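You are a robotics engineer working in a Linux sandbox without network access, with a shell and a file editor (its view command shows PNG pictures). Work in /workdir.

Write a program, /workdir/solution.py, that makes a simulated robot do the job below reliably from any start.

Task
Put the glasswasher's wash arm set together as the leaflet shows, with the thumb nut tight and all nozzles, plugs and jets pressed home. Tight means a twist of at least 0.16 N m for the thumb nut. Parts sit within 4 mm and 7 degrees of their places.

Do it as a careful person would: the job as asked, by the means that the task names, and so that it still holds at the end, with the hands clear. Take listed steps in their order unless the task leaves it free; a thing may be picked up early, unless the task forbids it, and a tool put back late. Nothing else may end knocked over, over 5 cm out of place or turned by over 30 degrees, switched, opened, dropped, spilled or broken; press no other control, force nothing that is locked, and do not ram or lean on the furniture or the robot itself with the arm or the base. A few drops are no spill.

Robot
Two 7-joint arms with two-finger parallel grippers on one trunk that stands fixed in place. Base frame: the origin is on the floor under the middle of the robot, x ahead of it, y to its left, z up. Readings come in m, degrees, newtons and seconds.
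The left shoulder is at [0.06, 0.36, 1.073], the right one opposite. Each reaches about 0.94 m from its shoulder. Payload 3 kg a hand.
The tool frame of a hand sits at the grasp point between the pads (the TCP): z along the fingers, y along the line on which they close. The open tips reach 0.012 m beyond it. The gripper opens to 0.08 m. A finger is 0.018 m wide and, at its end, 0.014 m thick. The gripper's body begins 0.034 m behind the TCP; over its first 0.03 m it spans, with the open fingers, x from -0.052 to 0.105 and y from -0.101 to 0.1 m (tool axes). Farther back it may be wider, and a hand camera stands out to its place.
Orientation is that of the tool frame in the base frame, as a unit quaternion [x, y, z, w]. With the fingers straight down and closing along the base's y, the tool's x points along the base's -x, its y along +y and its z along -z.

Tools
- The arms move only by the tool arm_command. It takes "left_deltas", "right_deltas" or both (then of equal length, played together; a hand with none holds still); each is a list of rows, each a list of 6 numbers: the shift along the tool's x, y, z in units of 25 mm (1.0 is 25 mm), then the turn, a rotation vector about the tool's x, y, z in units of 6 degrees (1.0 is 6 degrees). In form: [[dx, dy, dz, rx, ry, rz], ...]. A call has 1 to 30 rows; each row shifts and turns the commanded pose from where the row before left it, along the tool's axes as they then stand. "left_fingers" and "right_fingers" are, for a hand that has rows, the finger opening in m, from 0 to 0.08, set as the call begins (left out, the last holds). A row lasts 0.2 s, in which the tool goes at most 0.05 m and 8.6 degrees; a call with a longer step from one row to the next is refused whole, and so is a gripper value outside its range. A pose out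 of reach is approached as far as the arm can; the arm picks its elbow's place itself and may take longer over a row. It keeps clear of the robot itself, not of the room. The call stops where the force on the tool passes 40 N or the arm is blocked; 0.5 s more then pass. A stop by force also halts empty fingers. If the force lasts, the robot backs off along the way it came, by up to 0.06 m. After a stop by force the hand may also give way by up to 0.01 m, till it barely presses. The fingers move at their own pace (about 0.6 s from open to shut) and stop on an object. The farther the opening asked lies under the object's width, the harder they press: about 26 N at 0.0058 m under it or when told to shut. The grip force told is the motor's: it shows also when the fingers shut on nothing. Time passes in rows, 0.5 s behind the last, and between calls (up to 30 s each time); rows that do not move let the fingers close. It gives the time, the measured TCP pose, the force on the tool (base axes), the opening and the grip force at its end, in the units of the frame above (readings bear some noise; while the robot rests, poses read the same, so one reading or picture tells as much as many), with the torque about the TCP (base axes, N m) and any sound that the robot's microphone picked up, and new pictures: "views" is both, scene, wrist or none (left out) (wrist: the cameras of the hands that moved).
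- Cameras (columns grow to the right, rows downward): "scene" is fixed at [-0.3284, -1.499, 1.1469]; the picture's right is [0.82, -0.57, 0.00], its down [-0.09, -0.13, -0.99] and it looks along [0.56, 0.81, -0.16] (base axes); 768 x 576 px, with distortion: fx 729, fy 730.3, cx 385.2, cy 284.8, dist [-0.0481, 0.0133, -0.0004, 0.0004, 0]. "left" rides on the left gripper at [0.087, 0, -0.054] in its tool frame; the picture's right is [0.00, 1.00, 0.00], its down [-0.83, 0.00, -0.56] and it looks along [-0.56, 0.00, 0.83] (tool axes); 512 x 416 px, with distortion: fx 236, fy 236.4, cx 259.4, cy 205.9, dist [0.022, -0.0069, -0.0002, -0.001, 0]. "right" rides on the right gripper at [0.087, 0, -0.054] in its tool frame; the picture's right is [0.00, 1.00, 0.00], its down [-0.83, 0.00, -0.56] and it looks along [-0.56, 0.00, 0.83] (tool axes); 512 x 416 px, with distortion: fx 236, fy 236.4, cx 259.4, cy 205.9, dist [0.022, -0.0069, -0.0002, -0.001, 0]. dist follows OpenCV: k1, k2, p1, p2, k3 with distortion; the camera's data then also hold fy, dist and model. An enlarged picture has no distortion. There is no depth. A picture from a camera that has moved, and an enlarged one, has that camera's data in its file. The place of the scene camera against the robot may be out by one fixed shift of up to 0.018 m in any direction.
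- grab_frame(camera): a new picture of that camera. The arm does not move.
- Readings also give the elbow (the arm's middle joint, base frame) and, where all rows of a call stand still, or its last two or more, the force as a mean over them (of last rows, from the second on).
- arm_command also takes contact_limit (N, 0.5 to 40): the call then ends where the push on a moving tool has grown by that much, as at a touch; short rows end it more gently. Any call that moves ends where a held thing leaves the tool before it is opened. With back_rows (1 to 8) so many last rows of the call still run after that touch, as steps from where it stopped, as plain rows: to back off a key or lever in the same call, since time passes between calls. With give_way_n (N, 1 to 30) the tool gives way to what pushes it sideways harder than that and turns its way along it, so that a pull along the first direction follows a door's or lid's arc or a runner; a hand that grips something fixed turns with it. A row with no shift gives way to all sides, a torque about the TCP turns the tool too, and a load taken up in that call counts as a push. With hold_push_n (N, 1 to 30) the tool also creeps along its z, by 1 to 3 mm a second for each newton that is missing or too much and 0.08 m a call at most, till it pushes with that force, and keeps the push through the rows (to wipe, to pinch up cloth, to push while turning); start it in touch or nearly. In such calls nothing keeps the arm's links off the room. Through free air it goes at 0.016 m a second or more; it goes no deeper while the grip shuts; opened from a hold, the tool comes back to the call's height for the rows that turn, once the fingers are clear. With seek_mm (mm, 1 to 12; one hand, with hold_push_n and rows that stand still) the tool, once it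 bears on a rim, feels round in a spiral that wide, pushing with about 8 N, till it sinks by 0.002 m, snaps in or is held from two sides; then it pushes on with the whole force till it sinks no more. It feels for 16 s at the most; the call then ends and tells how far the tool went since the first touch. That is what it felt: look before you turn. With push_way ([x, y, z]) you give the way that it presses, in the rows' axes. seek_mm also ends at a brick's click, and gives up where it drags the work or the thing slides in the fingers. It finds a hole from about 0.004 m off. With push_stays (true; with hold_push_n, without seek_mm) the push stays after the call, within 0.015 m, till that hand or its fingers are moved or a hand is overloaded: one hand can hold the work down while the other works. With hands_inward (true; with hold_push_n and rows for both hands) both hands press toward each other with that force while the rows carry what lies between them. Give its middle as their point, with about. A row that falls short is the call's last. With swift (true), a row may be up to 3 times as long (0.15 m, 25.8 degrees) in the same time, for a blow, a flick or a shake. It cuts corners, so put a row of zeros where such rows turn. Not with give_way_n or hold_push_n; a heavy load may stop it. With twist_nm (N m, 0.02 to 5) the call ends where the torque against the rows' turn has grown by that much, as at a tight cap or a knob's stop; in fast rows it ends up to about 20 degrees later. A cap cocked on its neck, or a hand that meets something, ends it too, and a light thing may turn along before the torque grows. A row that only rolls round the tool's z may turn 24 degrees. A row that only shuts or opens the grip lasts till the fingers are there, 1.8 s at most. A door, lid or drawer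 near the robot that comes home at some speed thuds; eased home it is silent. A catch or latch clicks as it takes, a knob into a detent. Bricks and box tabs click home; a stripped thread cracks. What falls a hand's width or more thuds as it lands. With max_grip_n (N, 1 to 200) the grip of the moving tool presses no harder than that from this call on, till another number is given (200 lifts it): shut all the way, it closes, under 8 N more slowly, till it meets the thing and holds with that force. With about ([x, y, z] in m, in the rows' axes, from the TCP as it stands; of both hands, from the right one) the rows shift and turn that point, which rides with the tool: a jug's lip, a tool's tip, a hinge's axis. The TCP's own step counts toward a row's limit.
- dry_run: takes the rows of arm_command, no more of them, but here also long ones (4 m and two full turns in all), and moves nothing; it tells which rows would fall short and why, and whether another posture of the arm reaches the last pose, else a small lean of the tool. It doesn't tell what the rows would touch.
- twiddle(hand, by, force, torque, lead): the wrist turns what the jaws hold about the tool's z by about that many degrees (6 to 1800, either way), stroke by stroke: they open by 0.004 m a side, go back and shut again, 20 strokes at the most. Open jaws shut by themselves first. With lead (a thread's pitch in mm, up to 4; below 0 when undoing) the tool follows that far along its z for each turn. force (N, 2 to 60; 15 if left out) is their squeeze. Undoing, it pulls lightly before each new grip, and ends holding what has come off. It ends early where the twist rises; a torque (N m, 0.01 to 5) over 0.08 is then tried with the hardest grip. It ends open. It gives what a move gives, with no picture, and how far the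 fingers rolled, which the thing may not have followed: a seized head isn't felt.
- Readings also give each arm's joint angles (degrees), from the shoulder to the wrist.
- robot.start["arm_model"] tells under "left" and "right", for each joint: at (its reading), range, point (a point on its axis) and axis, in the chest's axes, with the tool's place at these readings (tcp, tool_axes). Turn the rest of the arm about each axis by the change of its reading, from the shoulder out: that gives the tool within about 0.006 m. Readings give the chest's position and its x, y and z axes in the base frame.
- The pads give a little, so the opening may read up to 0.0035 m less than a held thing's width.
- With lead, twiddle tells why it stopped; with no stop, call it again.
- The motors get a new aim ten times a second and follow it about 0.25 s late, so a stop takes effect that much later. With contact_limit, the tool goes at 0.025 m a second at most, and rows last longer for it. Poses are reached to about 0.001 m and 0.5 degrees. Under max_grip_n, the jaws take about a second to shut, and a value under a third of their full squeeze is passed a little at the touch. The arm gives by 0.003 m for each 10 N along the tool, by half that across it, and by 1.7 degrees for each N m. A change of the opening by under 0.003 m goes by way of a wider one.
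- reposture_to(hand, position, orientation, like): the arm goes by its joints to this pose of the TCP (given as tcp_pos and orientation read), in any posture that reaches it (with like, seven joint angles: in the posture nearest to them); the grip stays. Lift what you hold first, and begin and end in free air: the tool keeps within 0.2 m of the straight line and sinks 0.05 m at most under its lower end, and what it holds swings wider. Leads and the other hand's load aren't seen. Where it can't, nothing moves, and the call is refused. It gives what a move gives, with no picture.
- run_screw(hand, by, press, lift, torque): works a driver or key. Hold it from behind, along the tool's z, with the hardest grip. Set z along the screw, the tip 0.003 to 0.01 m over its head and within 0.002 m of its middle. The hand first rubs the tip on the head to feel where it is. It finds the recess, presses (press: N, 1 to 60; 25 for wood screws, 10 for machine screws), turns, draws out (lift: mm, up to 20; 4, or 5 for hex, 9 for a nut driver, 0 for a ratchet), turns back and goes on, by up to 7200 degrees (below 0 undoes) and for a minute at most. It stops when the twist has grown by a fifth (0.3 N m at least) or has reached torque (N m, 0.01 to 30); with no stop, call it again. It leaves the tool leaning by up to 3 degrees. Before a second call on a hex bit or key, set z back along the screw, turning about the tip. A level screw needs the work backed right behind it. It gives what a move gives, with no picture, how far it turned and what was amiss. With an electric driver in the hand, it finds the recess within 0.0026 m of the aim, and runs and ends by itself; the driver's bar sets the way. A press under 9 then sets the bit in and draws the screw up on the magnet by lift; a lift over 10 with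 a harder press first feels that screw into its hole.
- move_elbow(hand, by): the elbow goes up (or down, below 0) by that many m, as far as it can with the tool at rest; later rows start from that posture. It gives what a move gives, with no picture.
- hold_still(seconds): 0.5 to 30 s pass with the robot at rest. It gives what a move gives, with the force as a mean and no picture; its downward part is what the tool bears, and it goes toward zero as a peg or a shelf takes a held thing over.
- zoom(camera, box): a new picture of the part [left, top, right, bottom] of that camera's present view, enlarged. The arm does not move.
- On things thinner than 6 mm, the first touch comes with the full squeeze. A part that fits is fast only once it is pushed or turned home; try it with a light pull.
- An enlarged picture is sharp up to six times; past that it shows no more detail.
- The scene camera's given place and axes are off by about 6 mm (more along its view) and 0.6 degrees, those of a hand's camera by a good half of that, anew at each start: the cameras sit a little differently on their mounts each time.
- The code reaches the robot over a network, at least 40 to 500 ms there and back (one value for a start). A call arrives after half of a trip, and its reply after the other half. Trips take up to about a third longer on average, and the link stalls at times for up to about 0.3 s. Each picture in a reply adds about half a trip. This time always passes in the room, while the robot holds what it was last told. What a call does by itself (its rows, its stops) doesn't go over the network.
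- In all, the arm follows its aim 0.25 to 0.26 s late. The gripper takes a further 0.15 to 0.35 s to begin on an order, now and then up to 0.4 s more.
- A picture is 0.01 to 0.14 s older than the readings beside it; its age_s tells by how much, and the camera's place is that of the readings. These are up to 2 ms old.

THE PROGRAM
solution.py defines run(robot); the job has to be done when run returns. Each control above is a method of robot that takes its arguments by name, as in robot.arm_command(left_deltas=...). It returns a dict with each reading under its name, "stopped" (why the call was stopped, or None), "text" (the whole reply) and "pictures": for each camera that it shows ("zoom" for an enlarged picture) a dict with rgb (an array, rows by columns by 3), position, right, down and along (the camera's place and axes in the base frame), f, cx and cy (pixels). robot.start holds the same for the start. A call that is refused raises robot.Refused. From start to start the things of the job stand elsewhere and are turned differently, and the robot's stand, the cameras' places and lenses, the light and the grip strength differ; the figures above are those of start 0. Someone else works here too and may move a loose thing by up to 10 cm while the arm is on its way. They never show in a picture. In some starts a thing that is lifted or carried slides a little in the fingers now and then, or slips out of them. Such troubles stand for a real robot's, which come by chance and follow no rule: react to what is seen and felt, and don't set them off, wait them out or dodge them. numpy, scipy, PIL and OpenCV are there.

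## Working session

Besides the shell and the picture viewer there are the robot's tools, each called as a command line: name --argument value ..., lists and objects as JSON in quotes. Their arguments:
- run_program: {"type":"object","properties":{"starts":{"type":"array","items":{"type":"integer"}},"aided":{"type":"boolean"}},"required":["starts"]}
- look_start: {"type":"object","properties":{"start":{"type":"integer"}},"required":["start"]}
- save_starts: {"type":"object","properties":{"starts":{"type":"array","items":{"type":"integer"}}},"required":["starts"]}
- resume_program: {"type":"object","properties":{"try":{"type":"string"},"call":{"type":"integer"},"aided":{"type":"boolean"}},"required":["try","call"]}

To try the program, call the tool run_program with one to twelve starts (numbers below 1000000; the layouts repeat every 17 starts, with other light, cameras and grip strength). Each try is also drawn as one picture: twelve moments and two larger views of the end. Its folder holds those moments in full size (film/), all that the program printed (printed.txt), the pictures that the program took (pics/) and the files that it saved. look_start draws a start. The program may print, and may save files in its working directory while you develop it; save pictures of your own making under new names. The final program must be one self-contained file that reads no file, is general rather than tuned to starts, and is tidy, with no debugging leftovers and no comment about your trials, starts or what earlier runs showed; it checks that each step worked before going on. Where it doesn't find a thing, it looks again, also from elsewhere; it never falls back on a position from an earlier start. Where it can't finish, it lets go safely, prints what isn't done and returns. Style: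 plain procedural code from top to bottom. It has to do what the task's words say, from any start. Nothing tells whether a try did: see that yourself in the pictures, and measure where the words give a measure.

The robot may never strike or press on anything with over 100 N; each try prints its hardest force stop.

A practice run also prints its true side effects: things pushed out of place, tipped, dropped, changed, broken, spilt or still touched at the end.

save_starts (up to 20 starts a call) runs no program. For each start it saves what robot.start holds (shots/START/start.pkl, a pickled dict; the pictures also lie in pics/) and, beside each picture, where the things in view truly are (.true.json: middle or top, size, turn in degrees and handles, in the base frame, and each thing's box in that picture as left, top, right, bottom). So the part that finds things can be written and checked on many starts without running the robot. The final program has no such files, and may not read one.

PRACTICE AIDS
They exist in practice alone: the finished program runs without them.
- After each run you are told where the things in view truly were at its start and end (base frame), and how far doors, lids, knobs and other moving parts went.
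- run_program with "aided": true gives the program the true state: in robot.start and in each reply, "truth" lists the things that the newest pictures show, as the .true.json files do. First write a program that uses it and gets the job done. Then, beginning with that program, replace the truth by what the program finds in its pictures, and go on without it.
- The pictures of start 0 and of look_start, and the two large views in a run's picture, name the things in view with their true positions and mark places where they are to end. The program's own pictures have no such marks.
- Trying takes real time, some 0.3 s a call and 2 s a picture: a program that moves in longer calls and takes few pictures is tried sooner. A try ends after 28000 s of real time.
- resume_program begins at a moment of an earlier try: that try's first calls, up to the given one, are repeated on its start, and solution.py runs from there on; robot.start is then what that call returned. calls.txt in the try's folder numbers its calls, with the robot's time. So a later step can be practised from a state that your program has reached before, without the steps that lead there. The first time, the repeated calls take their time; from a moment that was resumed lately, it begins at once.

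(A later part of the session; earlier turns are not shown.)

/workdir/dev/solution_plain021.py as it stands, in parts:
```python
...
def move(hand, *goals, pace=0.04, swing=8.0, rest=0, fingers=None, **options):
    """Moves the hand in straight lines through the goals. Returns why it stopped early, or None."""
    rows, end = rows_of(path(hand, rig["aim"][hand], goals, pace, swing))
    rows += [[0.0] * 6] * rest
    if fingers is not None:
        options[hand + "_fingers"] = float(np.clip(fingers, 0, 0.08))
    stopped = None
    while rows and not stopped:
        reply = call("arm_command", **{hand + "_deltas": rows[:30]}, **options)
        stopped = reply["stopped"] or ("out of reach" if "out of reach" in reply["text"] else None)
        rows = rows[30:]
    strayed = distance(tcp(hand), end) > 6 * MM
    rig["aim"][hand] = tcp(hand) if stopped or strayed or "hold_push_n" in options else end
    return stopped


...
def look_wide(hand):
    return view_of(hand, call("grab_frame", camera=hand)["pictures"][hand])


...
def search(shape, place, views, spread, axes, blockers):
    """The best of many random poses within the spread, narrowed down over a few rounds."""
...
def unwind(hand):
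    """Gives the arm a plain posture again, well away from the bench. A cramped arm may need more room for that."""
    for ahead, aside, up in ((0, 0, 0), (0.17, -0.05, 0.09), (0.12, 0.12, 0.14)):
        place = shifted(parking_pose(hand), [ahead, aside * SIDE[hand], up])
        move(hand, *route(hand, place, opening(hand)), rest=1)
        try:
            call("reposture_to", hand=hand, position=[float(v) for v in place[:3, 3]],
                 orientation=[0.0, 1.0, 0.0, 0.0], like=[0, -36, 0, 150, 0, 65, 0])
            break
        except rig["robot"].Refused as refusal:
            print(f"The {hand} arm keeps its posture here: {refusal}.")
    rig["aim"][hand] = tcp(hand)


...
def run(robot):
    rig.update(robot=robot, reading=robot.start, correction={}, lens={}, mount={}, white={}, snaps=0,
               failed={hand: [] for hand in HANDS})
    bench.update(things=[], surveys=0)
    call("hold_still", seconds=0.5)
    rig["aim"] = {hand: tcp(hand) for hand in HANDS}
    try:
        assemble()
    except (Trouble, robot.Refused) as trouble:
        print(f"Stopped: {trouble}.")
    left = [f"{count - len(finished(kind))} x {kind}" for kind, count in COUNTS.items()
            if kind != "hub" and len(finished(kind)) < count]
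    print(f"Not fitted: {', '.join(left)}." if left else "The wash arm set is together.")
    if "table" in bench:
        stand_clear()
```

run_program --starts '[102,108,112,113,114,117,105,106,115,107,110]'

```text
start 102: the program ran to its end; ended at 1276 s after 572 calls; force stops 0; side effects: none; picture: runs/021_start102/film.png
truly, at the start (base frame, m): spindle hub middle [0.661, -0.055, 0.787], turned 34.0 degrees; intake strainer middle [0.855, 0.247, 0.75], turned 2.0 degrees; bearing ring middle [0.626, 0.432, 0.744], turned -178.0 degrees; bearing ring middle [0.474, 0.189, 0.744], turned 14.0 degrees; wash arm middle [0.571, 0.384, 0.767], turned -100.0 degrees; rinse arm middle [0.522, -0.036, 0.747], turned -89.0 degrees; thumb nut middle [0.754, 0.288, 0.758], turned 165.0 degrees; wash nozzle middle [0.6, -0.196, 0.752], turned -45.0 degrees; wash nozzle middle [0.548, -0.371, 0.756], turned 87.0 degrees; wash nozzle middle [0.565, -0.405, 0.756], turned -89.0 degrees; wash nozzle middle [0.875, -0.356, 0.752], turned 99.0 degrees; wash nozzle middle [0.511, -0.428, 0.756], turned -43.0 degrees; wash nozzle middle [0.718, -0.371, 0.756], turned -43.0 degrees; flushing plug middle [0.693, -0.206, 0.751], turned -31.0 degrees; flushing plug middle [0.499, -0.188, 0.751], turned -36.0 degrees; rinse jet middle [0.727, -0.435, 0.755], turned 135.0 degrees
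truly, at the end (base frame, m): spindle hub middle [0.662, -0.055, 0.787], turned 34.0 degrees; intake strainer middle [0.661, -0.054, 0.762], turned 47.0 degrees; bearing ring middle [0.662, -0.055, 0.816], turned 91.0 degrees; bearing ring middle [0.662, -0.055, 0.778], turned -61.0 degrees; wash arm middle [0.662, -0.055, 0.795], turned -29.0 degrees; rinse arm middle [0.662, -0.055, 0.805], turned -119.0 degrees; thumb nut middle [0.662, -0.055, 0.835], turned 157.0 degrees; wash nozzle middle [0.697, -0.075, 0.801], turned 44.0 degrees; wash nozzle middle [0.602, -0.021, 0.8], turned 148.0 degrees; wash nozzle middle [0.722, -0.089, 0.801], turned 40.0 degrees; wash nozzle middle [0.747, -0.103, 0.8], turned -126.0 degrees; wash nozzle middle [0.577, -0.007, 0.801], turned 61.0 degrees; wash nozzle middle [0.627, -0.036, 0.8], turned 96.0 degrees; flushing plug middle [0.775, -0.119, 0.8], turned 137.0 degrees; flushing plug middle [0.549, 0.008, 0.8], turned 56.0 degrees; rinse jet middle [0.69, -0.005, 0.815], turned 168.0 degrees
Trouble: the plug is not where it was.
The wash arm set is together.

start 108: the program ran to its end; ended at 3205 s after 1737 calls; force stops 0; side effects: none; picture: runs/021_start108/film.png
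truly, at the start (base frame, m): spindle hub middle [0.564, 0.064, 0.787], turned -67.0 degrees; intake strainer middle [0.603, 0.543, 0.75], turned -40.0 degrees; bearing ring middle [0.41, 0.137, 0.744], turned 9.0 degrees; bearing ring middle [0.671, 0.315, 0.748], turned 83.0 degrees; wash arm middle [0.474, 0.33, 0.765], turned 73.0 degrees; rinse arm middle [0.69, 0.358, 0.76], turned 15.0 degrees; thumb nut middle [0.597, 0.235, 0.758], turned 161.0 degrees; wash nozzle middle [0.652, -0.222, 0.756], turned 107.0 degrees; wash nozzle middle [0.393, 0.054, 0.752], turned 53.0 degrees; wash nozzle middle [0.659, -0.156, 0.756], turned 102.0 degrees; wash nozzle middle [0.494, -0.151, 0.756], turned -164.0 degrees; wash nozzle middle [0.569, -0.344, 0.756], turned 81.0 degrees; wash nozzle middle [0.357, -0.244, 0.752], turned -68.0 degrees; flushing plug middle [0.424, -0.294, 0.755], turned -54.0 degrees; flushing plug middle [0.375, -0.15, 0.751], turned 72.0 degrees; rinse jet middle [0.517, -0.083, 0.751], turned -124.0 degrees
truly, at the end (base frame, m): spindle hub middle [0.631, 0.073, 0.787], turned -66.0 degrees; intake strainer middle [0.631, 0.074, 0.762], turned -115.0 degrees; bearing ring middle [0.632, 0.073, 0.778], turned 11.0 degrees; bearing ring middle [0.632, 0.073, 0.816], turned -20.0 degrees; wash arm middle [0.632, 0.073, 0.795], turned 121.0 degrees; rinse arm middle [0.632, 0.073, 0.805], turned -150.0 degrees; thumb nut middle [0.631, 0.073, 0.835], turned -89.0 degrees; wash nozzle middle [0.667, 0.014, 0.801], turned 168.0 degrees; wash nozzle middle [0.611, 0.108, 0.8], turned 84.0 degrees; wash nozzle middle [0.652, 0.039, 0.801], turned 151.0 degrees; wash nozzle middle [0.596, 0.133, 0.801], turned -117.0 degrees; wash nozzle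 middle [0.582, 0.157, 0.801], turned 126.0 degrees; wash nozzle middle [0.681, -0.011, 0.801], turned 9.0 degrees; flushing plug middle [0.698, -0.039, 0.799], turned 21.0 degrees; flushing plug middle [0.565, 0.185, 0.8], turned -166.0 degrees; rinse jet middle [0.582, 0.044, 0.815], turned -167.0 degrees
Trouble: the hub is not where it was.
Trouble: the jet could not be brought to its place.
Trouble: the jet could not be brought to its place.
Trouble: the rinse arm is not where it was.
Trouble: the jet is not where it was.
Trouble: the jet could not be brought to its place.
Trouble: the jet could not be brought to its place.
Trouble: the jet could not be brought to its place.
Trouble: the jet could not be brought to its place.
Trouble: the jet could not be brought to its place.
Trouble: the jet could not be brought to its place.
Stopped: too many attempts have failed.
Not fitted: 1 x jet.

start 112: the program ran to its end; ended at 1273 s after 610 calls; force stops 0; side effects: none; picture: runs/021_start112/film.png
truly, at the start (base frame, m): spindle hub middle [0.453, 0.019, 0.787], turned -179.0 degrees; intake strainer middle [0.604, 0.209, 0.754], turned 147.0 degrees; bearing ring middle [0.315, 0.247, 0.744], turned -105.0 degrees; bearing ring middle [0.519, 0.247, 0.748], turned -153.0 degrees; wash arm middle [0.47, 0.479, 0.761], turned -167.0 degrees; rinse arm middle [0.505, 0.317, 0.759], turned 0.0 degrees; thumb nut middle [0.372, 0.144, 0.754], turned 25.0 degrees; wash nozzle middle [0.505, -0.284, 0.756], turned 121.0 degrees; wash nozzle middle [0.597, -0.121, 0.752], turned 12.0 degrees; wash nozzle middle [0.477, -0.514, 0.752], turned -145.0 degrees; wash nozzle middle [0.404, -0.474, 0.752], turned 42.0 degrees; wash nozzle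 middle [0.484, -0.231, 0.756], turned 112.0 degrees; wash nozzle middle [0.627, -0.383, 0.756], turned 177.0 degrees; flushing plug middle [0.34, -0.137, 0.751], turned -165.0 degrees; flushing plug middle [0.555, -0.129, 0.751], turned 77.0 degrees; rinse jet middle [0.536, -0.091, 0.751], turned 71.0 degrees
truly, at the end (base frame, m): spindle hub middle [0.453, 0.019, 0.787], turned -179.0 degrees; intake strainer middle [0.454, 0.019, 0.762], turned 180.0 degrees; bearing ring middle [0.453, 0.018, 0.816], turned 162.0 degrees; wash arm middle [0.453, 0.018, 0.795], turned 147.0 degrees; rinse arm middle [0.453, 0.018, 0.805], turned -124.0 degrees; thumb nut middle [0.453, 0.019, 0.835], turned 124.0 degrees; wash nozzle middle [0.511, -0.019, 0.801], turned 174.0 degrees; wash nozzle middle [0.487, -0.003, 0.801], turned 113.0 degrees; wash nozzle middle [0.371, 0.071, 0.801], turned -56.0 degrees; wash nozzle middle [0.536, -0.035, 0.801], turned 160.0 degrees; wash nozzle middle [0.419, 0.04, 0.801], turned 170.0 degrees; wash nozzle middle [0.395, 0.055, 0.801], turned -36.0 degrees; flushing plug middle [0.563, -0.052, 0.8], turned -108.0 degrees; flushing plug middle [0.344, 0.088, 0.8], turned 150.0 degrees; rinse jet middle [0.421, -0.03, 0.815], turned 50.0 degrees; rinse jet middle [0.513, 0.108, 0.815], turned 24.0 degrees
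Trouble: the jet is not where it was.
The wash arm set is together.

start 113: the program ran to its end; ended at 1164 s after 521 calls; force stops 0; side effects: none; picture: runs/021_start113/film.png
truly, at the start (base frame, m): spindle hub middle [0.459, 0.065, 0.787], turned 96.0 degrees; intake strainer middle [0.62, 0.258, 0.754], turned 94.0 degrees; bearing ring middle [0.328, 0.041, 0.744], turned -100.0 degrees; bearing ring middle [0.382, 0.444, 0.748], turned -78.0 degrees; wash arm middle [0.558, 0.495, 0.767], turned -164.0 degrees; rinse arm middle [0.55, 0.406, 0.757], turned 0.0 degrees; thumb nut middle [0.503, 0.249, 0.758], turned -13.0 degrees; wash nozzle middle [0.652, -0.217, 0.756], turned 95.0 degrees; wash nozzle middle [0.355, -0.246, 0.756], turned -161.0 degrees; wash nozzle middle [0.399, -0.354, 0.756], turned -153.0 degrees; wash nozzle middle [0.6, 0.071, 0.752], turned 140.0 degrees; wash nozzle middle [0.4, -0.061, 0.747], turned -5.0 degrees; wash nozzle middle [0.559, -0.228, 0.756], turned 118.0 degrees; flushing plug middle [0.417, -0.214, 0.755], turned -93.0 degrees; flushing plug middle [0.55, -0.371, 0.755], turned -165.0 degrees; rinse jet middle [0.601, -0.04, 0.751], turned 143.0 degrees
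truly, at the end (base frame, m): spindle hub middle [0.459, 0.065, 0.787], turned 96.0 degrees; intake strainer middle [0.458, 0.065, 0.762], turned 160.0 degrees; bearing ring middle [0.459, 0.065, 0.778], turned -117.0 degrees; bearing ring middle [0.459, 0.065, 0.816], turned 159.0 degrees; wash arm middle [0.459, 0.065, 0.795], turned 120.0 degrees; rinse arm middle [0.459, 0.065, 0.805], turned -152.0 degrees; thumb nut middle [0.459, 0.065, 0.835], turned 26.0 degrees; wash nozzle middle [0.494, 0.005, 0.8], turned 150.0 degrees; wash nozzle middle [0.424, 0.124, 0.801], turned -69.0 degrees; wash nozzle middle [0.509, -0.02, 0.801], turned -122.0 degrees; wash nozzle middle [0.479, 0.03, 0.801], turned 111.0 degrees; wash nozzle middle [0.41, 0.15, 0.8], turned -77.0 degrees; wash nozzle middle [0.439, 0.099, 0.8], turned 147.0 degrees; flushing plug middle [0.525, -0.048, 0.801], turned -48.0 degrees; flushing plug middle [0.394, 0.177, 0.8], turned -90.0 degrees; rinse jet middle [0.511, 0.092, 0.815], turned 139.0 degrees
The wash arm set is together.

start 114: the program ran to its end; ended at 1561 s after 766 calls; force stops 0; side effects: none; picture: runs/021_start114/film.png
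truly, at the start (base frame, m): spindle hub middle [0.499, -0.065, 0.787], turned -91.0 degrees; intake strainer middle [0.622, 0.22, 0.754], turned -104.0 degrees; bearing ring middle [0.352, -0.077, 0.744], turned -179.0 degrees; bearing ring middle [0.309, 0.147, 0.744], turned -79.0 degrees; wash arm middle [0.38, 0.285, 0.764], turned -71.0 degrees; rinse arm middle [0.469, 0.164, 0.759], turned 91.0 degrees; thumb nut middle [0.36, 0.053, 0.754], turned -109.0 degrees; wash nozzle middle [0.427, -0.399, 0.756], turned 100.0 degrees; wash nozzle middle [0.475, -0.394, 0.756], turned 136.0 degrees; wash nozzle middle [0.575, -0.205, 0.752], turned -152.0 degrees; wash nozzle middle [0.573, -0.317, 0.756], turned 96.0 degrees; wash nozzle middle [0.659, -0.467, 0.756], turned -70.0 degrees; wash nozzle middle [0.466, -0.548, 0.752], turned 162.0 degrees; flushing plug middle [0.376, -0.17, 0.751], turned 25.0 degrees; flushing plug middle [0.624, -0.153, 0.751], turned 92.0 degrees; rinse jet middle [0.458, -0.244, 0.755], turned -48.0 degrees
truly, at the end (base frame, m): spindle hub middle [0.493, -0.067, 0.787], turned -87.0 degrees; intake strainer middle [0.493, -0.067, 0.762], turned -69.0 degrees; bearing ring middle [0.493, -0.067, 0.778], turned -157.0 degrees; bearing ring middle [0.493, -0.067, 0.816], turned -161.0 degrees; wash arm middle [0.493, -0.067, 0.795], turned -31.0 degrees; rinse arm middle [0.493, -0.067, 0.805], turned 61.0 degrees; thumb nut middle [0.493, -0.067, 0.835], turned -138.0 degrees; wash nozzle middle [0.553, -0.102, 0.8], turned -155.0 degrees; wash nozzle middle [0.434, -0.032, 0.801], turned -104.0 degrees; wash nozzle middle [0.528, -0.088, 0.801], turned -91.0 degrees; wash nozzle middle [0.459, -0.047, 0.801], turned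 -128.0 degrees; wash nozzle middle [0.578, -0.117, 0.801], turned 49.0 degrees; wash nozzle middle [0.409, -0.018, 0.801], turned -94.0 degrees; flushing plug middle [0.381, -0.001, 0.8], turned 98.0 degrees; flushing plug middle [0.606, -0.133, 0.8], turned -119.0 degrees; rinse jet middle [0.465, -0.118, 0.815], turned -63.0 degrees
Trouble: the rinse arm is not on the spindle.
Trouble: the jet did not go into its hole.
The wash arm set is together.

start 117: the program ran to its end; ended at 1183 s after 521 calls; force stops 0; side effects: none; picture: runs/021_start117/film.png
truly, at the start (base frame, m): spindle hub middle [0.414, -0.035, 0.787], turned -68.0 degrees; intake strainer middle [0.658, 0.219, 0.754], turned 101.0 degrees; bearing ring middle [0.55, 0.269, 0.748], turned -84.0 degrees; bearing ring middle [0.567, -0.034, 0.744], turned -23.0 degrees; wash arm middle [0.536, 0.474, 0.764], turned 131.0 degrees; rinse arm middle [0.555, 0.317, 0.759], turned 0.0 degrees; thumb nut middle [0.58, 0.216, 0.758], turned 29.0 degrees; wash nozzle middle [0.626, -0.191, 0.756], turned -102.0 degrees; wash nozzle middle [0.667, -0.394, 0.756], turned 124.0 degrees; wash nozzle middle [0.782, -0.434, 0.752], turned -11.0 degrees; wash nozzle middle [0.481, -0.311, 0.756], turned -77.0 degrees; wash nozzle middle [0.566, 0.026, 0.752], turned -144.0 degrees; wash nozzle middle [0.55, -0.122, 0.752], turned -51.0 degrees; flushing plug middle [0.355, -0.206, 0.751], turned -70.0 degrees; flushing plug middle [0.605, -0.112, 0.751], turned 172.0 degrees; rinse jet middle [0.562, -0.448, 0.751], turned 148.0 degrees
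truly, at the end (base frame, m): spindle hub middle [0.414, -0.035, 0.787], turned -68.0 degrees; intake strainer middle [0.413, -0.035, 0.762], turned 146.0 degrees; bearing ring middle [0.414, -0.035, 0.816], turned -160.0 degrees; bearing ring middle [0.414, -0.035, 0.778], turned -7.0 degrees; wash arm middle [0.414, -0.035, 0.795], turned 135.0 degrees; rinse arm middle [0.414, -0.035, 0.805], turned -135.0 degrees; thumb nut middle [0.414, -0.035, 0.835], turned 92.0 degrees; wash nozzle middle [0.365, 0.013, 0.801], turned -42.0 degrees; wash nozzle middle [0.484, -0.104, 0.801], turned 142.0 degrees; wash nozzle middle [0.345, 0.034, 0.801], turned 80.0 degrees; wash nozzle middle [0.463, -0.084, 0.801], turned 30.0 degrees; wash nozzle middle [0.443, -0.064, 0.801], turned -143.0 degrees; wash nozzle middle [0.386, -0.007, 0.801], turned 55.0 degrees; flushing plug middle [0.322, 0.056, 0.799], turned 6.0 degrees; flushing plug middle [0.507, -0.127, 0.8], turned -113.0 degrees; rinse jet middle [0.338, -0.112, 0.815], turned -78.0 degrees
The wash arm set is together.

start 105: the program ran to its end; ended at 1738 s after 828 calls; force stops 0; side effects: none; picture: runs/021_start105/film.png
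truly, at the start (base frame, m): spindle hub middle [0.593, 0.063, 0.787], turned 15.0 degrees; intake strainer middle [0.705, 0.285, 0.754], turned -90.0 degrees; bearing ring middle [0.582, 0.322, 0.748], turned 147.0 degrees; bearing ring middle [0.457, 0.098, 0.744], turned 93.0 degrees; wash arm middle [0.517, 0.376, 0.767], turned -123.0 degrees; rinse arm middle [0.536, 0.2, 0.752], turned -4.0 degrees; thumb nut middle [0.444, -0.077, 0.754], turned -117.0 degrees; wash nozzle middle [0.75, -0.431, 0.752], turned -122.0 degrees; wash nozzle middle [0.678, -0.296, 0.756], turned -138.0 degrees; wash nozzle middle [0.459, -0.362, 0.756], turned -66.0 degrees; wash nozzle middle [0.539, -0.229, 0.756], turned 145.0 degrees; wash nozzle middle [0.616, -0.143, 0.756], turned 50.0 degrees; wash nozzle middle [0.512, -0.142, 0.756], turned 42.0 degrees; flushing plug middle [0.471, -0.235, 0.755], turned 135.0 degrees; flushing plug middle [0.466, -0.173, 0.755], turned 73.0 degrees; rinse jet middle [0.418, -0.411, 0.751], turned -2.0 degrees
truly, at the end (base frame, m): spindle hub middle [0.593, 0.063, 0.787], turned 16.0 degrees; intake strainer middle [0.594, 0.063, 0.762], turned -59.0 degrees; bearing ring middle [0.593, 0.062, 0.816], turned 57.0 degrees; wash arm middle [0.593, 0.063, 0.795], turned -32.0 degrees; rinse arm middle [0.593, 0.062, 0.805], turned -123.0 degrees; thumb nut middle [0.593, 0.063, 0.835], turned -35.0 degrees; wash nozzle middle [0.51, 0.114, 0.8], turned -35.0 degrees; wash nozzle middle [0.534, 0.099, 0.801], turned -54.0 degrees; wash nozzle middle [0.677, 0.011, 0.801], turned 23.0 degrees; wash nozzle middle [0.652, 0.026, 0.801], turned -111.0 degrees; wash nozzle middle [0.627, 0.042, 0.801], turned 138.0 degrees; wash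 nozzle middle [0.559, 0.084, 0.801], turned 95.0 degrees; flushing plug middle [0.704, -0.006, 0.799], turned 180.0 degrees; flushing plug middle [0.483, 0.131, 0.8], turned -168.0 degrees; rinse jet middle [0.625, 0.111, 0.815], turned 10.0 degrees; rinse jet middle [0.652, 0.153, 0.815], turned 116.0 degrees
Trouble: the rinse arm is not where it was.
Trouble: the wash arm is not where it was.
Trouble: the rinse arm is not on the spindle.
Trouble: the rinse arm is not where it was.
Trouble: the rinse arm is not where it was.
Trouble: the rinse arm is not where it was.
The right arm keeps its posture here: it found no way there; nothing moved.
The right arm keeps its posture here: it found no way there; nothing moved.
The right arm keeps its posture here: it found no way there; nothing moved.
The wash arm set is together.

start 106: the program ran to its end; ended at 1612 s after 687 calls; force stops 0; side effects: none; picture: runs/021_start106/film.png
truly, at the start (base frame, m): spindle hub middle [0.608, -0.043, 0.787], turned -101.0 degrees; intake strainer middle [0.467, -0.003, 0.75], turned 88.0 degrees; bearing ring middle [0.671, -0.18, 0.744], turned -23.0 degrees; bearing ring middle [0.401, -0.019, 0.744], turned 68.0 degrees; wash arm middle [0.648, 0.328, 0.767], turned 174.0 degrees; rinse arm middle [0.519, 0.247, 0.756], turned -177.0 degrees; thumb nut middle [0.5, 0.111, 0.758], turned 78.0 degrees; wash nozzle middle [0.416, -0.192, 0.752], turned -124.0 degrees; wash nozzle middle [0.372, -0.53, 0.752], turned -69.0 degrees; wash nozzle middle [0.832, -0.336, 0.752], turned -4.0 degrees; wash nozzle middle [0.429, -0.152, 0.752], turned 49.0 degrees; wash nozzle middle [0.533, -0.431, 0.756], turned -43.0 degrees; wash nozzle middle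 [0.574, -0.584, 0.752], turned 92.0 degrees; flushing plug middle [0.612, -0.258, 0.751], turned 97.0 degrees; flushing plug middle [0.584, -0.51, 0.755], turned -115.0 degrees; rinse jet middle [0.379, -0.067, 0.751], turned 32.0 degrees
truly, at the end (base frame, m): spindle hub middle [0.608, -0.043, 0.787], turned -101.0 degrees; intake strainer middle [0.607, -0.044, 0.762], turned 52.0 degrees; bearing ring middle [0.608, -0.043, 0.778], turned 37.0 degrees; bearing ring middle [0.608, -0.043, 0.816], turned -53.0 degrees; wash arm middle [0.608, -0.043, 0.795], turned 57.0 degrees; rinse arm middle [0.608, -0.043, 0.805], turned -31.0 degrees; thumb nut middle [0.608, -0.043, 0.835], turned 175.0 degrees; wash nozzle middle [0.629, -0.01, 0.8], turned -110.0 degrees; wash nozzle middle [0.661, 0.039, 0.801], turned -25.0 degrees; wash nozzle middle [0.57, -0.101, 0.8], turned -38.0 degrees; wash nozzle middle [0.586, -0.077, 0.801], turned 28.0 degrees; wash nozzle middle [0.554, -0.125, 0.801], turned 135.0 degrees; flushing plug middle [0.679, 0.066, 0.8], turned 67.0 degrees; flushing plug middle [0.537, -0.152, 0.8], turned -103.0 degrees; rinse jet middle [0.558, -0.014, 0.815], turned -60.0 degrees; rinse jet middle [0.515, 0.011, 0.814], turned -106.0 degrees
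Trouble: the nozzle is not where it was.
The wash arm set is together.

start 115: the program ran to its end; ended at 1146 s after 591 calls; force stops 0; side effects: none; picture: runs/021_start115/film.png
truly, at the start (base frame, m): spindle hub middle [0.606, 0.101, 0.787], turned 173.0 degrees; intake strainer middle [0.453, 0.103, 0.75], turned 90.0 degrees; bearing ring middle [0.428, 0.029, 0.744], turned -52.0 degrees; bearing ring middle [0.554, 0.247, 0.748], turned 70.0 degrees; wash arm middle [0.603, 0.507, 0.764], turned 13.0 degrees; rinse arm middle [0.363, 0.284, 0.751], turned 90.0 degrees; thumb nut middle [0.575, 0.315, 0.758], turned -94.0 degrees; wash nozzle middle [0.616, -0.449, 0.752], turned -47.0 degrees; wash nozzle middle [0.534, -0.049, 0.752], turned 92.0 degrees; wash nozzle middle [0.519, -0.012, 0.752], turned -157.0 degrees; wash nozzle middle [0.412, -0.07, 0.752], turned 37.0 degrees; wash nozzle middle [0.555, -0.207, 0.756], turned -141.0 degrees; wash nozzle middle [0.78, -0.229, 0.747], turned 116.0 degrees; flushing plug middle [0.401, -0.313, 0.755], turned -145.0 degrees; flushing plug middle [0.676, -0.457, 0.751], turned -115.0 degrees; rinse jet middle [0.566, -0.313, 0.755], turned 130.0 degrees
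truly, at the end (base frame, m): spindle hub middle [0.606, 0.101, 0.787], turned 173.0 degrees; intake strainer middle [0.605, 0.101, 0.762], turned 90.0 degrees; bearing ring middle [0.605, 0.101, 0.816], turned -126.0 degrees; wash arm middle [0.605, 0.101, 0.795], turned -40.0 degrees; rinse arm middle [0.605, 0.1, 0.805], turned -132.0 degrees; thumb nut middle [0.606, 0.101, 0.835], turned -27.0 degrees; wash nozzle middle [0.68, 0.037, 0.801], turned 63.0 degrees; wash nozzle middle [0.575, 0.127, 0.801], turned 96.0 degrees; wash nozzle middle [0.636, 0.075, 0.8], turned -151.0 degrees; wash nozzle middle [0.658, 0.056, 0.801], turned 71.0 degrees; wash nozzle middle [0.553, 0.145, 0.801], turned -60.0 degrees; wash nozzle middle [0.531, 0.164, 0.801], turned -125.0 degrees; flushing plug middle [0.704, 0.017, 0.8], turned -35.0 degrees; flushing plug middle [0.506, 0.185, 0.8], turned -6.0 degrees; rinse jet middle [0.534, 0.02, 0.815], turned 176.0 degrees; rinse jet middle [0.567, 0.057, 0.815], turned -9.0 degrees
The wash arm set is together.

start 107: the program ran to its end; ended at 1349 s after 543 calls; force stops 0; side effects: none; picture: runs/021_start107/film.png
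truly, at the start (base frame, m): spindle hub middle [0.555, -0.066, 0.787], turned -6.0 degrees; intake strainer middle [0.637, 0.088, 0.75], turned -69.0 degrees; bearing ring middle [0.431, 0.248, 0.748], turned 12.0 degrees; bearing ring middle [0.5, 0.242, 0.748], turned 159.0 degrees; wash arm middle [0.6, 0.427, 0.763], turned -159.0 degrees; rinse arm middle [0.685, 0.24, 0.76], turned -12.0 degrees; thumb nut middle [0.4, -0.013, 0.754], turned -41.0 degrees; wash nozzle middle [0.607, -0.2, 0.752], turned -99.0 degrees; wash nozzle middle [0.454, -0.311, 0.756], turned 60.0 degrees; wash nozzle middle [0.482, -0.514, 0.752], turned -2.0 degrees; wash nozzle middle [0.682, -0.012, 0.752], turned -146.0 degrees; wash nozzle middle [0.389, -0.19, 0.747], turned -174.0 degrees; flushing plug middle [0.492, -0.398, 0.755], turned -155.0 degrees; flushing plug middle [0.349, -0.215, 0.751], turned -155.0 degrees; rinse jet middle [0.7, -0.18, 0.751], turned 104.0 degrees; rinse jet middle [0.552, 0.047, 0.751], turned 51.0 degrees
truly, at the end (base frame, m): spindle hub middle [0.555, -0.066, 0.787], turned -6.0 degrees; intake strainer middle [0.556, -0.066, 0.762], turned -114.0 degrees; bearing ring middle [0.555, -0.066, 0.816], turned -99.0 degrees; bearing ring middle [0.555, -0.066, 0.778], turned 128.0 degrees; wash arm middle [0.555, -0.066, 0.795], turned 134.0 degrees; rinse arm middle [0.555, -0.066, 0.805], turned -136.0 degrees; thumb nut middle [0.555, -0.066, 0.835], turned 10.0 degrees; wash nozzle middle [0.623, -0.136, 0.801], turned 150.0 degrees; wash nozzle middle [0.583, -0.095, 0.801], turned -22.0 degrees; wash nozzle middle [0.508, -0.016, 0.801], turned 132.0 degrees; wash nozzle middle [0.603, -0.116, 0.801], turned 56.0 degrees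; wash nozzle middle [0.528, -0.037, 0.801], turned -11.0 degrees; wash nozzle middle [0.488, 0.005, 0.8], turned -56.0 degrees; flushing plug middle [0.645, -0.159, 0.799], turned -96.0 degrees; flushing plug middle [0.465, 0.029, 0.8], turned -62.0 degrees; rinse jet middle [0.478, -0.14, 0.815], turned 106.0 degrees
The wash arm set is together.

start 110: the program ran to its end; ended at 1264 s after 572 calls; force stops 0; side effects: none; picture: runs/021_start110/film.png
truly, at the start (base frame, m): spindle hub middle [0.641, 0.053, 0.787], turned -89.0 degrees; intake strainer middle [0.716, 0.191, 0.75], turned 147.0 degrees; bearing ring middle [0.517, -0.025, 0.744], turned 40.0 degrees; bearing ring middle [0.692, 0.333, 0.748], turned 54.0 degrees; wash arm middle [0.63, 0.511, 0.763], turned -170.0 degrees; rinse arm middle [0.627, 0.279, 0.758], turned 90.0 degrees; thumb nut middle [0.489, 0.173, 0.754], turned 177.0 degrees; wash nozzle middle [0.51, -0.078, 0.752], turned 83.0 degrees; wash nozzle middle [0.503, -0.422, 0.747], turned -179.0 degrees; wash nozzle middle [0.744, -0.062, 0.752], turned 65.0 degrees; wash nozzle middle [0.456, -0.221, 0.752], turned -63.0 degrees; wash nozzle middle [0.689, -0.291, 0.756], turned 148.0 degrees; wash nozzle middle [0.516, -0.295, 0.756], turned -81.0 degrees; flushing plug middle [0.527, -0.133, 0.755], turned 33.0 degrees; flushing plug middle [0.784, -0.226, 0.755], turned -147.0 degrees; rinse jet middle [0.733, -0.094, 0.746], turned -178.0 degrees
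truly, at the end (base frame, m): spindle hub middle [0.64, 0.053, 0.787], turned -89.0 degrees; intake strainer middle [0.641, 0.053, 0.762], turned -32.0 degrees; bearing ring middle [0.64, 0.053, 0.778], turned 56.0 degrees; bearing ring middle [0.64, 0.053, 0.816], turned 112.0 degrees; wash arm middle [0.64, 0.053, 0.795], turned 102.0 degrees; rinse arm middle [0.64, 0.053, 0.805], turned -170.0 degrees; thumb nut middle [0.64, 0.053, 0.835], turned -103.0 degrees; wash nozzle middle [0.631, 0.092, 0.801], turned 81.0 degrees; wash nozzle middle [0.619, 0.149, 0.802], turned -68.0 degrees; wash nozzle middle [0.648, 0.014, 0.801], turned 134.0 degrees; wash nozzle middle [0.625, 0.12, 0.801], turned -20.0 degrees; wash nozzle middle [0.655, -0.015, 0.801], turned -155.0 degrees; wash nozzle middle [0.661, -0.043, 0.8], turned -41.0 degrees; flushing plug middle [0.668, -0.074, 0.8], turned 61.0 degrees; flushing plug middle [0.612, 0.18, 0.8], turned -106.0 degrees; rinse jet middle [0.746, 0.071, 0.814], turned 156.0 degrees
The wash arm set is together.
```

```bash
cd /workdir; cat > dev/finp.py <<'EOF'
import sys,glob,re,cv2,numpy as np
run=sys.argv[1]; tiles=[]
for d in sorted(glob.glob(f'/workdir/runs/{run}_start*'),key=lambda s:int(s.split('start')[-1])):
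    fs=[f for f in glob.glob(d+'/pics/*.png') if re.search(r'_(left|right)\.png',f)]
    fs.sort(key=lambda f:int(f.split('/')[-1].split('_')[0]))
    for f in fs[-2:]:
        im=cv2.resize(cv2.imread(f)[::-1,::-1],(330,268)); cv2.putText(im,d.split('start')[-1]+' #'+f.split('/')[-1].split('_')[0],(4,18),0,0.6,(0,0,255),2); tiles.append(im)
while len(tiles)%6: tiles.append(np.zeros_like(tiles[0]))
cv2.imwrite('/workdir/pics/s.png',np.vstack([np.hstack(tiles[i:i+6]) for i in range(0,len(tiles),6)]))
EOF
python3 dev/finp.py 021; ls runs/021_start108/pics | wc -l; ls runs/021_start108/pics | sort -n | awk 'NR%2==0' | tr '\n' ' ' | cut -c1-3000; cat runs/021_start108/printed.txt
```

```text
934
000_left.png 000_right.png 000_scene.png 003_left.png 004_zoom.png 005_zoom.png 006_left.png 009_right.png 010_zoom.png 011_zoom.png 012_right.png 016_zoom.png 017_zoom.png 018_zoom.png 019_zoom.png 021_zoom.png 022_zoom.png 023_zoom.png 024_zoom.png 027_zoom.png 028_zoom.png 029_zoom.png 030_zoom.png 032_zoom.png 033_zoom.png 034_zoom.png 035_zoom.png 047_zoom.png 050_zoom.png 052_zoom.png 059_zoom.png 063_zoom.png 067_zoom.png 070_zoom.png 082_zoom.png 083_zoom.png 084_zoom.png 085_zoom.png 087_zoom.png 088_zoom.png 089_zoom.png 091_zoom.png 093_zoom.png 094_zoom.png 095_zoom.png 096_zoom.png 098_zoom.png 099_zoom.png 100_zoom.png 102_zoom.png 107_zoom.png 110_zoom.png 112_zoom.png 118_zoom.png 121_zoom.png 122_zoom.png 127_zoom.png 141_zoom.png 143_zoom.png 149_zoom.png 152_zoom.png 153_zoom.png 158_zoom.png 165_zoom.png 167_zoom.png 171_zoom.png 173_zoom.png 177_zoom.png 178_zoom.png 182_zoom.png 199_zoom.png 201_zoom.png 205_zoom.png 207_zoom.png 211_zoom.png 212_zoom.png 216_zoom.png 230_zoom.png 232_zoom.png 237_zoom.png 240_zoom.png 241_zoom.png 246_zoom.png 260_zoom.png 262_zoom.png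 267_zoom.png 271_zoom.png 272_zoom.png 276_zoom.png 298_zoom.png 300_zoom.png 303_zoom.png 309_zoom.png 312_zoom.png 316_zoom.png 320_zoom.png 329_zoom.png 334_zoom.png 337_zoom.png 341_zoom.png 345_zoom.png 349_zoom.png 353_zoom.png 357_zoom.png 367_zoom.png 372_zoom.png 375_zoom.png 379_zoom.png 383_zoom.png 390_zoom.png 395_zoom.png 398_zoom.png 402_zoom.png 406_zoom.png 412_zoom.png 418_zoom.png 421_zoom.png 425_zoom.png 429_zoom.png 435_zoom.png 440_zoom.png 444_zoom.png 448_zoom.png 452_zoom.png 459_zoom.png 464_zoom.png 468_zoom.png 472_zoom.png 477_zoom.png 480_zoom.png 484_zoom.png 489_zoom.png 498_zoom.png 503_zoom.png 506_zoom.png 510_zoom.png 515_zoom.png 518_zoom.png 522_zoom.png 527_zoom.png 534_zoom.png 539_zoom.png 542_zoom.png 546_zoom.png 551_zoom.png 559_zoom.png 564_zoom.png 567_zoom.png 571_zoom.png 575_zoom.png 578_zoom.png 582_zoom.png 587_zoom.png 595_zoom.png 600_zoom.png 603_zoom.png 607_zoom.png 611_zoom.png 614_zoom.png 618_zoom.png 622_zoom.png 628_zoom.png 634_zoom.png 642_zoom.png 647_zoom.png 655_zoom.png 660_zoom.png 669_zoom.png 674_zoom.png 682_zoom.png 687_zoom.png 695_zoom.png 700_zoom.png 709_zoom.png 714_zoom.png 722_zoom.png 727_zoom.png 737_zoom.png 738_zoom.png 739_zoom.png 740_zoom.png 742_zoom.png 743_zoom.png 744_zoom.png 745_zoom.png 747_zoom.png 748_zoom.png 749_zoom.png 750_zoom.png 752_zoom.png 753_zoom.png 754_zoom.png 755_zoom.png 760_zoom.png 762_zoom.png 765_zoom.png 770_zoom.png 778_zoom.png 783_zoom.png 791_zoom.png 796_zoom.png 805_zoom.png 810_zoom.png 818_zoom.png 823_zoom.png 831_zoom.png 836_zoom.png 844_zoom.png 850_zoom.png 858_zoom.png 863_zoom.png 873_zoom.png 874_zoom.png 875_zoom.png 876_zoom.png 878_zoom.png 879_zoom.png 880_zoom.png 881_zoom.png 883_zoom.png 884_zoom.png 885_zoom.png 886_zoom.png 888_zoom.png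 889_zoom.png 890_zoom.png 891_zoom.png 895_zoom.png 898_zoom.png 901_zoom.png 906_zo
Trouble: the hub is not where it was.
Trouble: the jet could not be brought to its place.
Trouble: the jet could not be brought to its place.
Trouble: the rinse arm is not where it was.
Trouble: the jet is not where it was.
Trouble: the jet could not be brought to its place.
Trouble: the jet could not be brought to its place.
Trouble: the jet could not be brought to its place.
Trouble: the jet could not be brought to its place.
Trouble: the jet could not be brought to its place.
Trouble: the jet could not be brought to its place.
Stopped: too many attempts have failed.
Not fitted: 1 x jet.
```

View /workdir/pics/s.png

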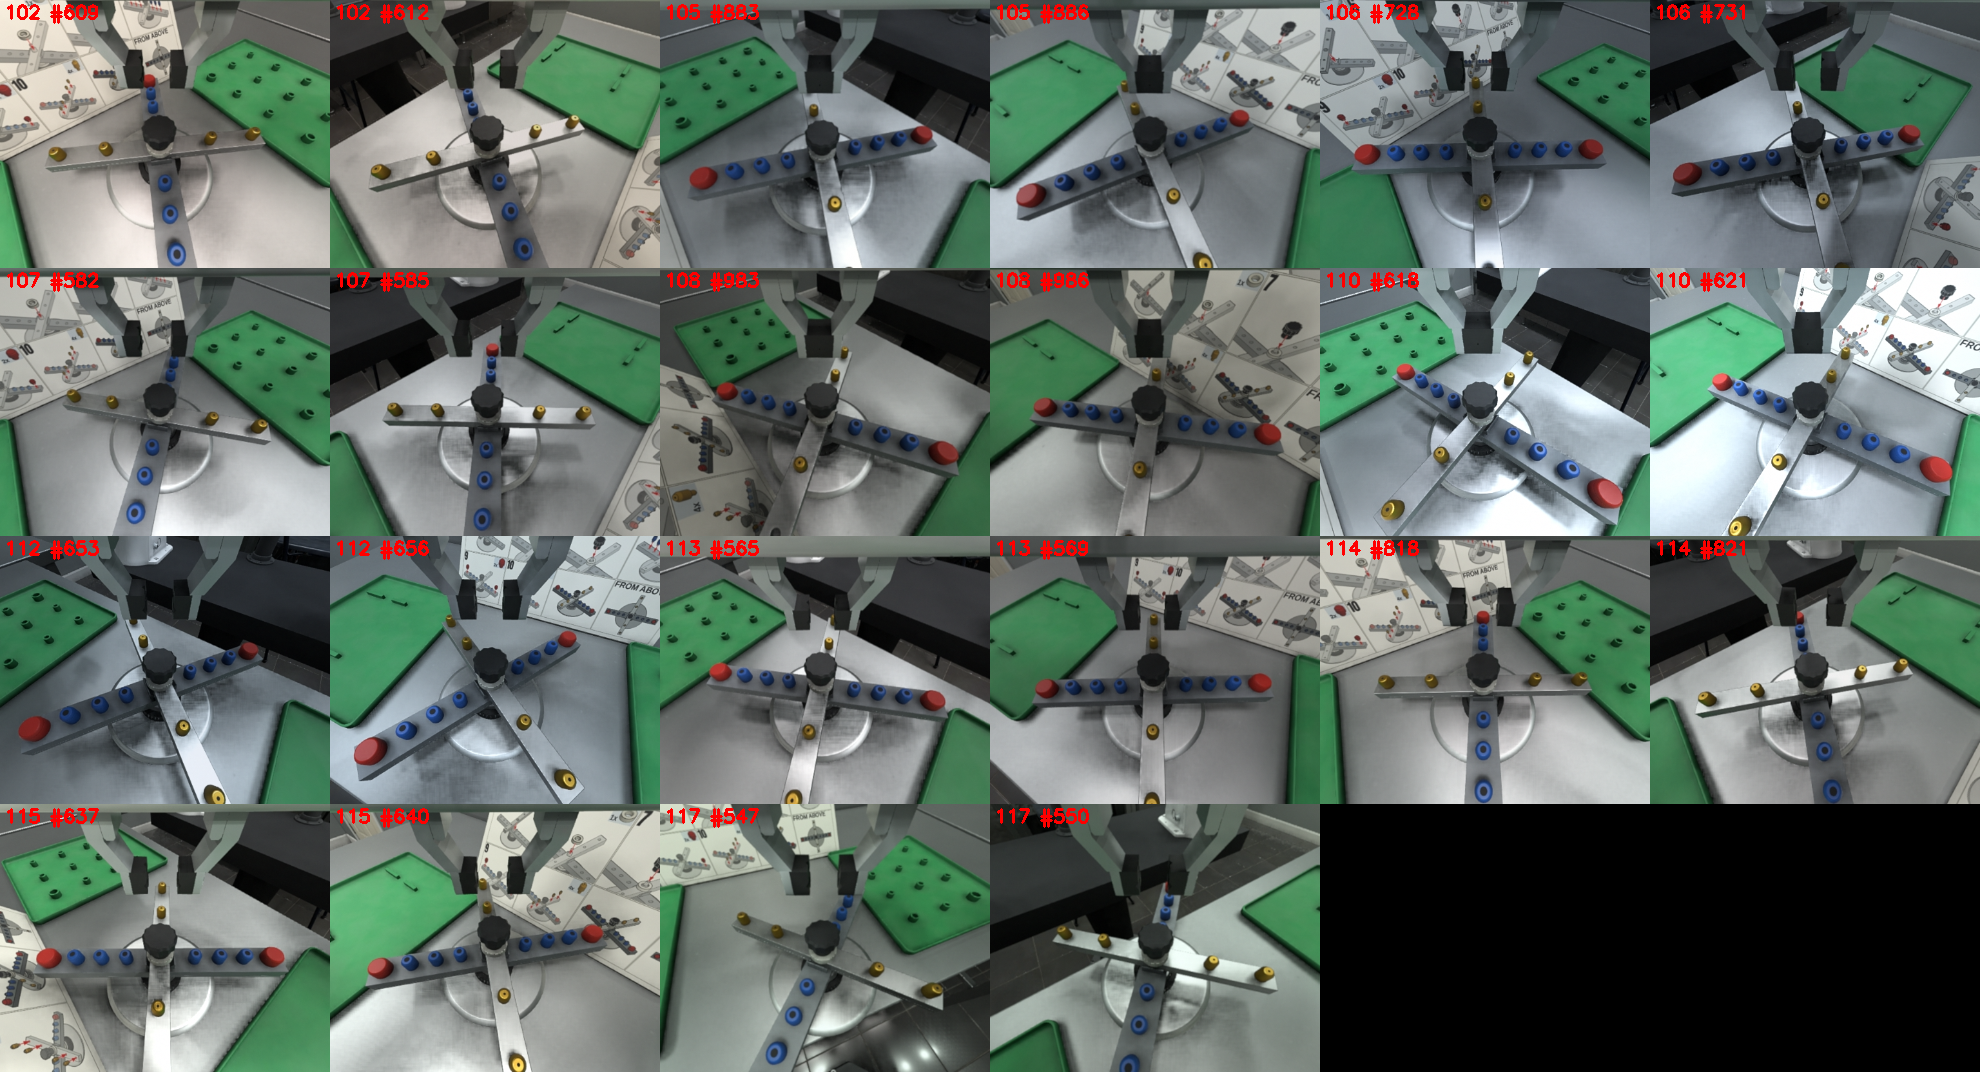

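View /workdir/runs/021_start108/film.png

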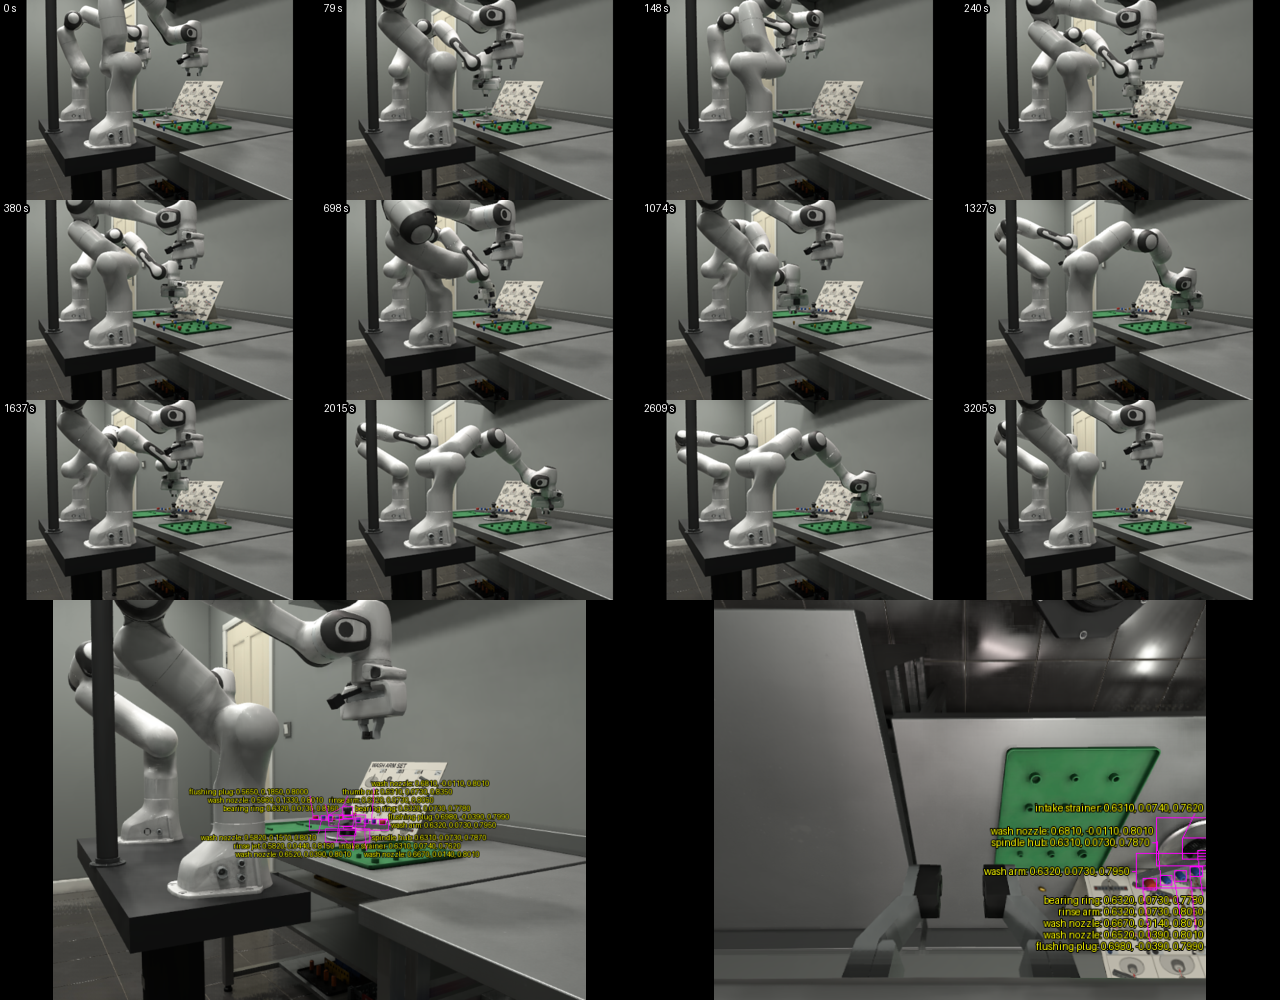

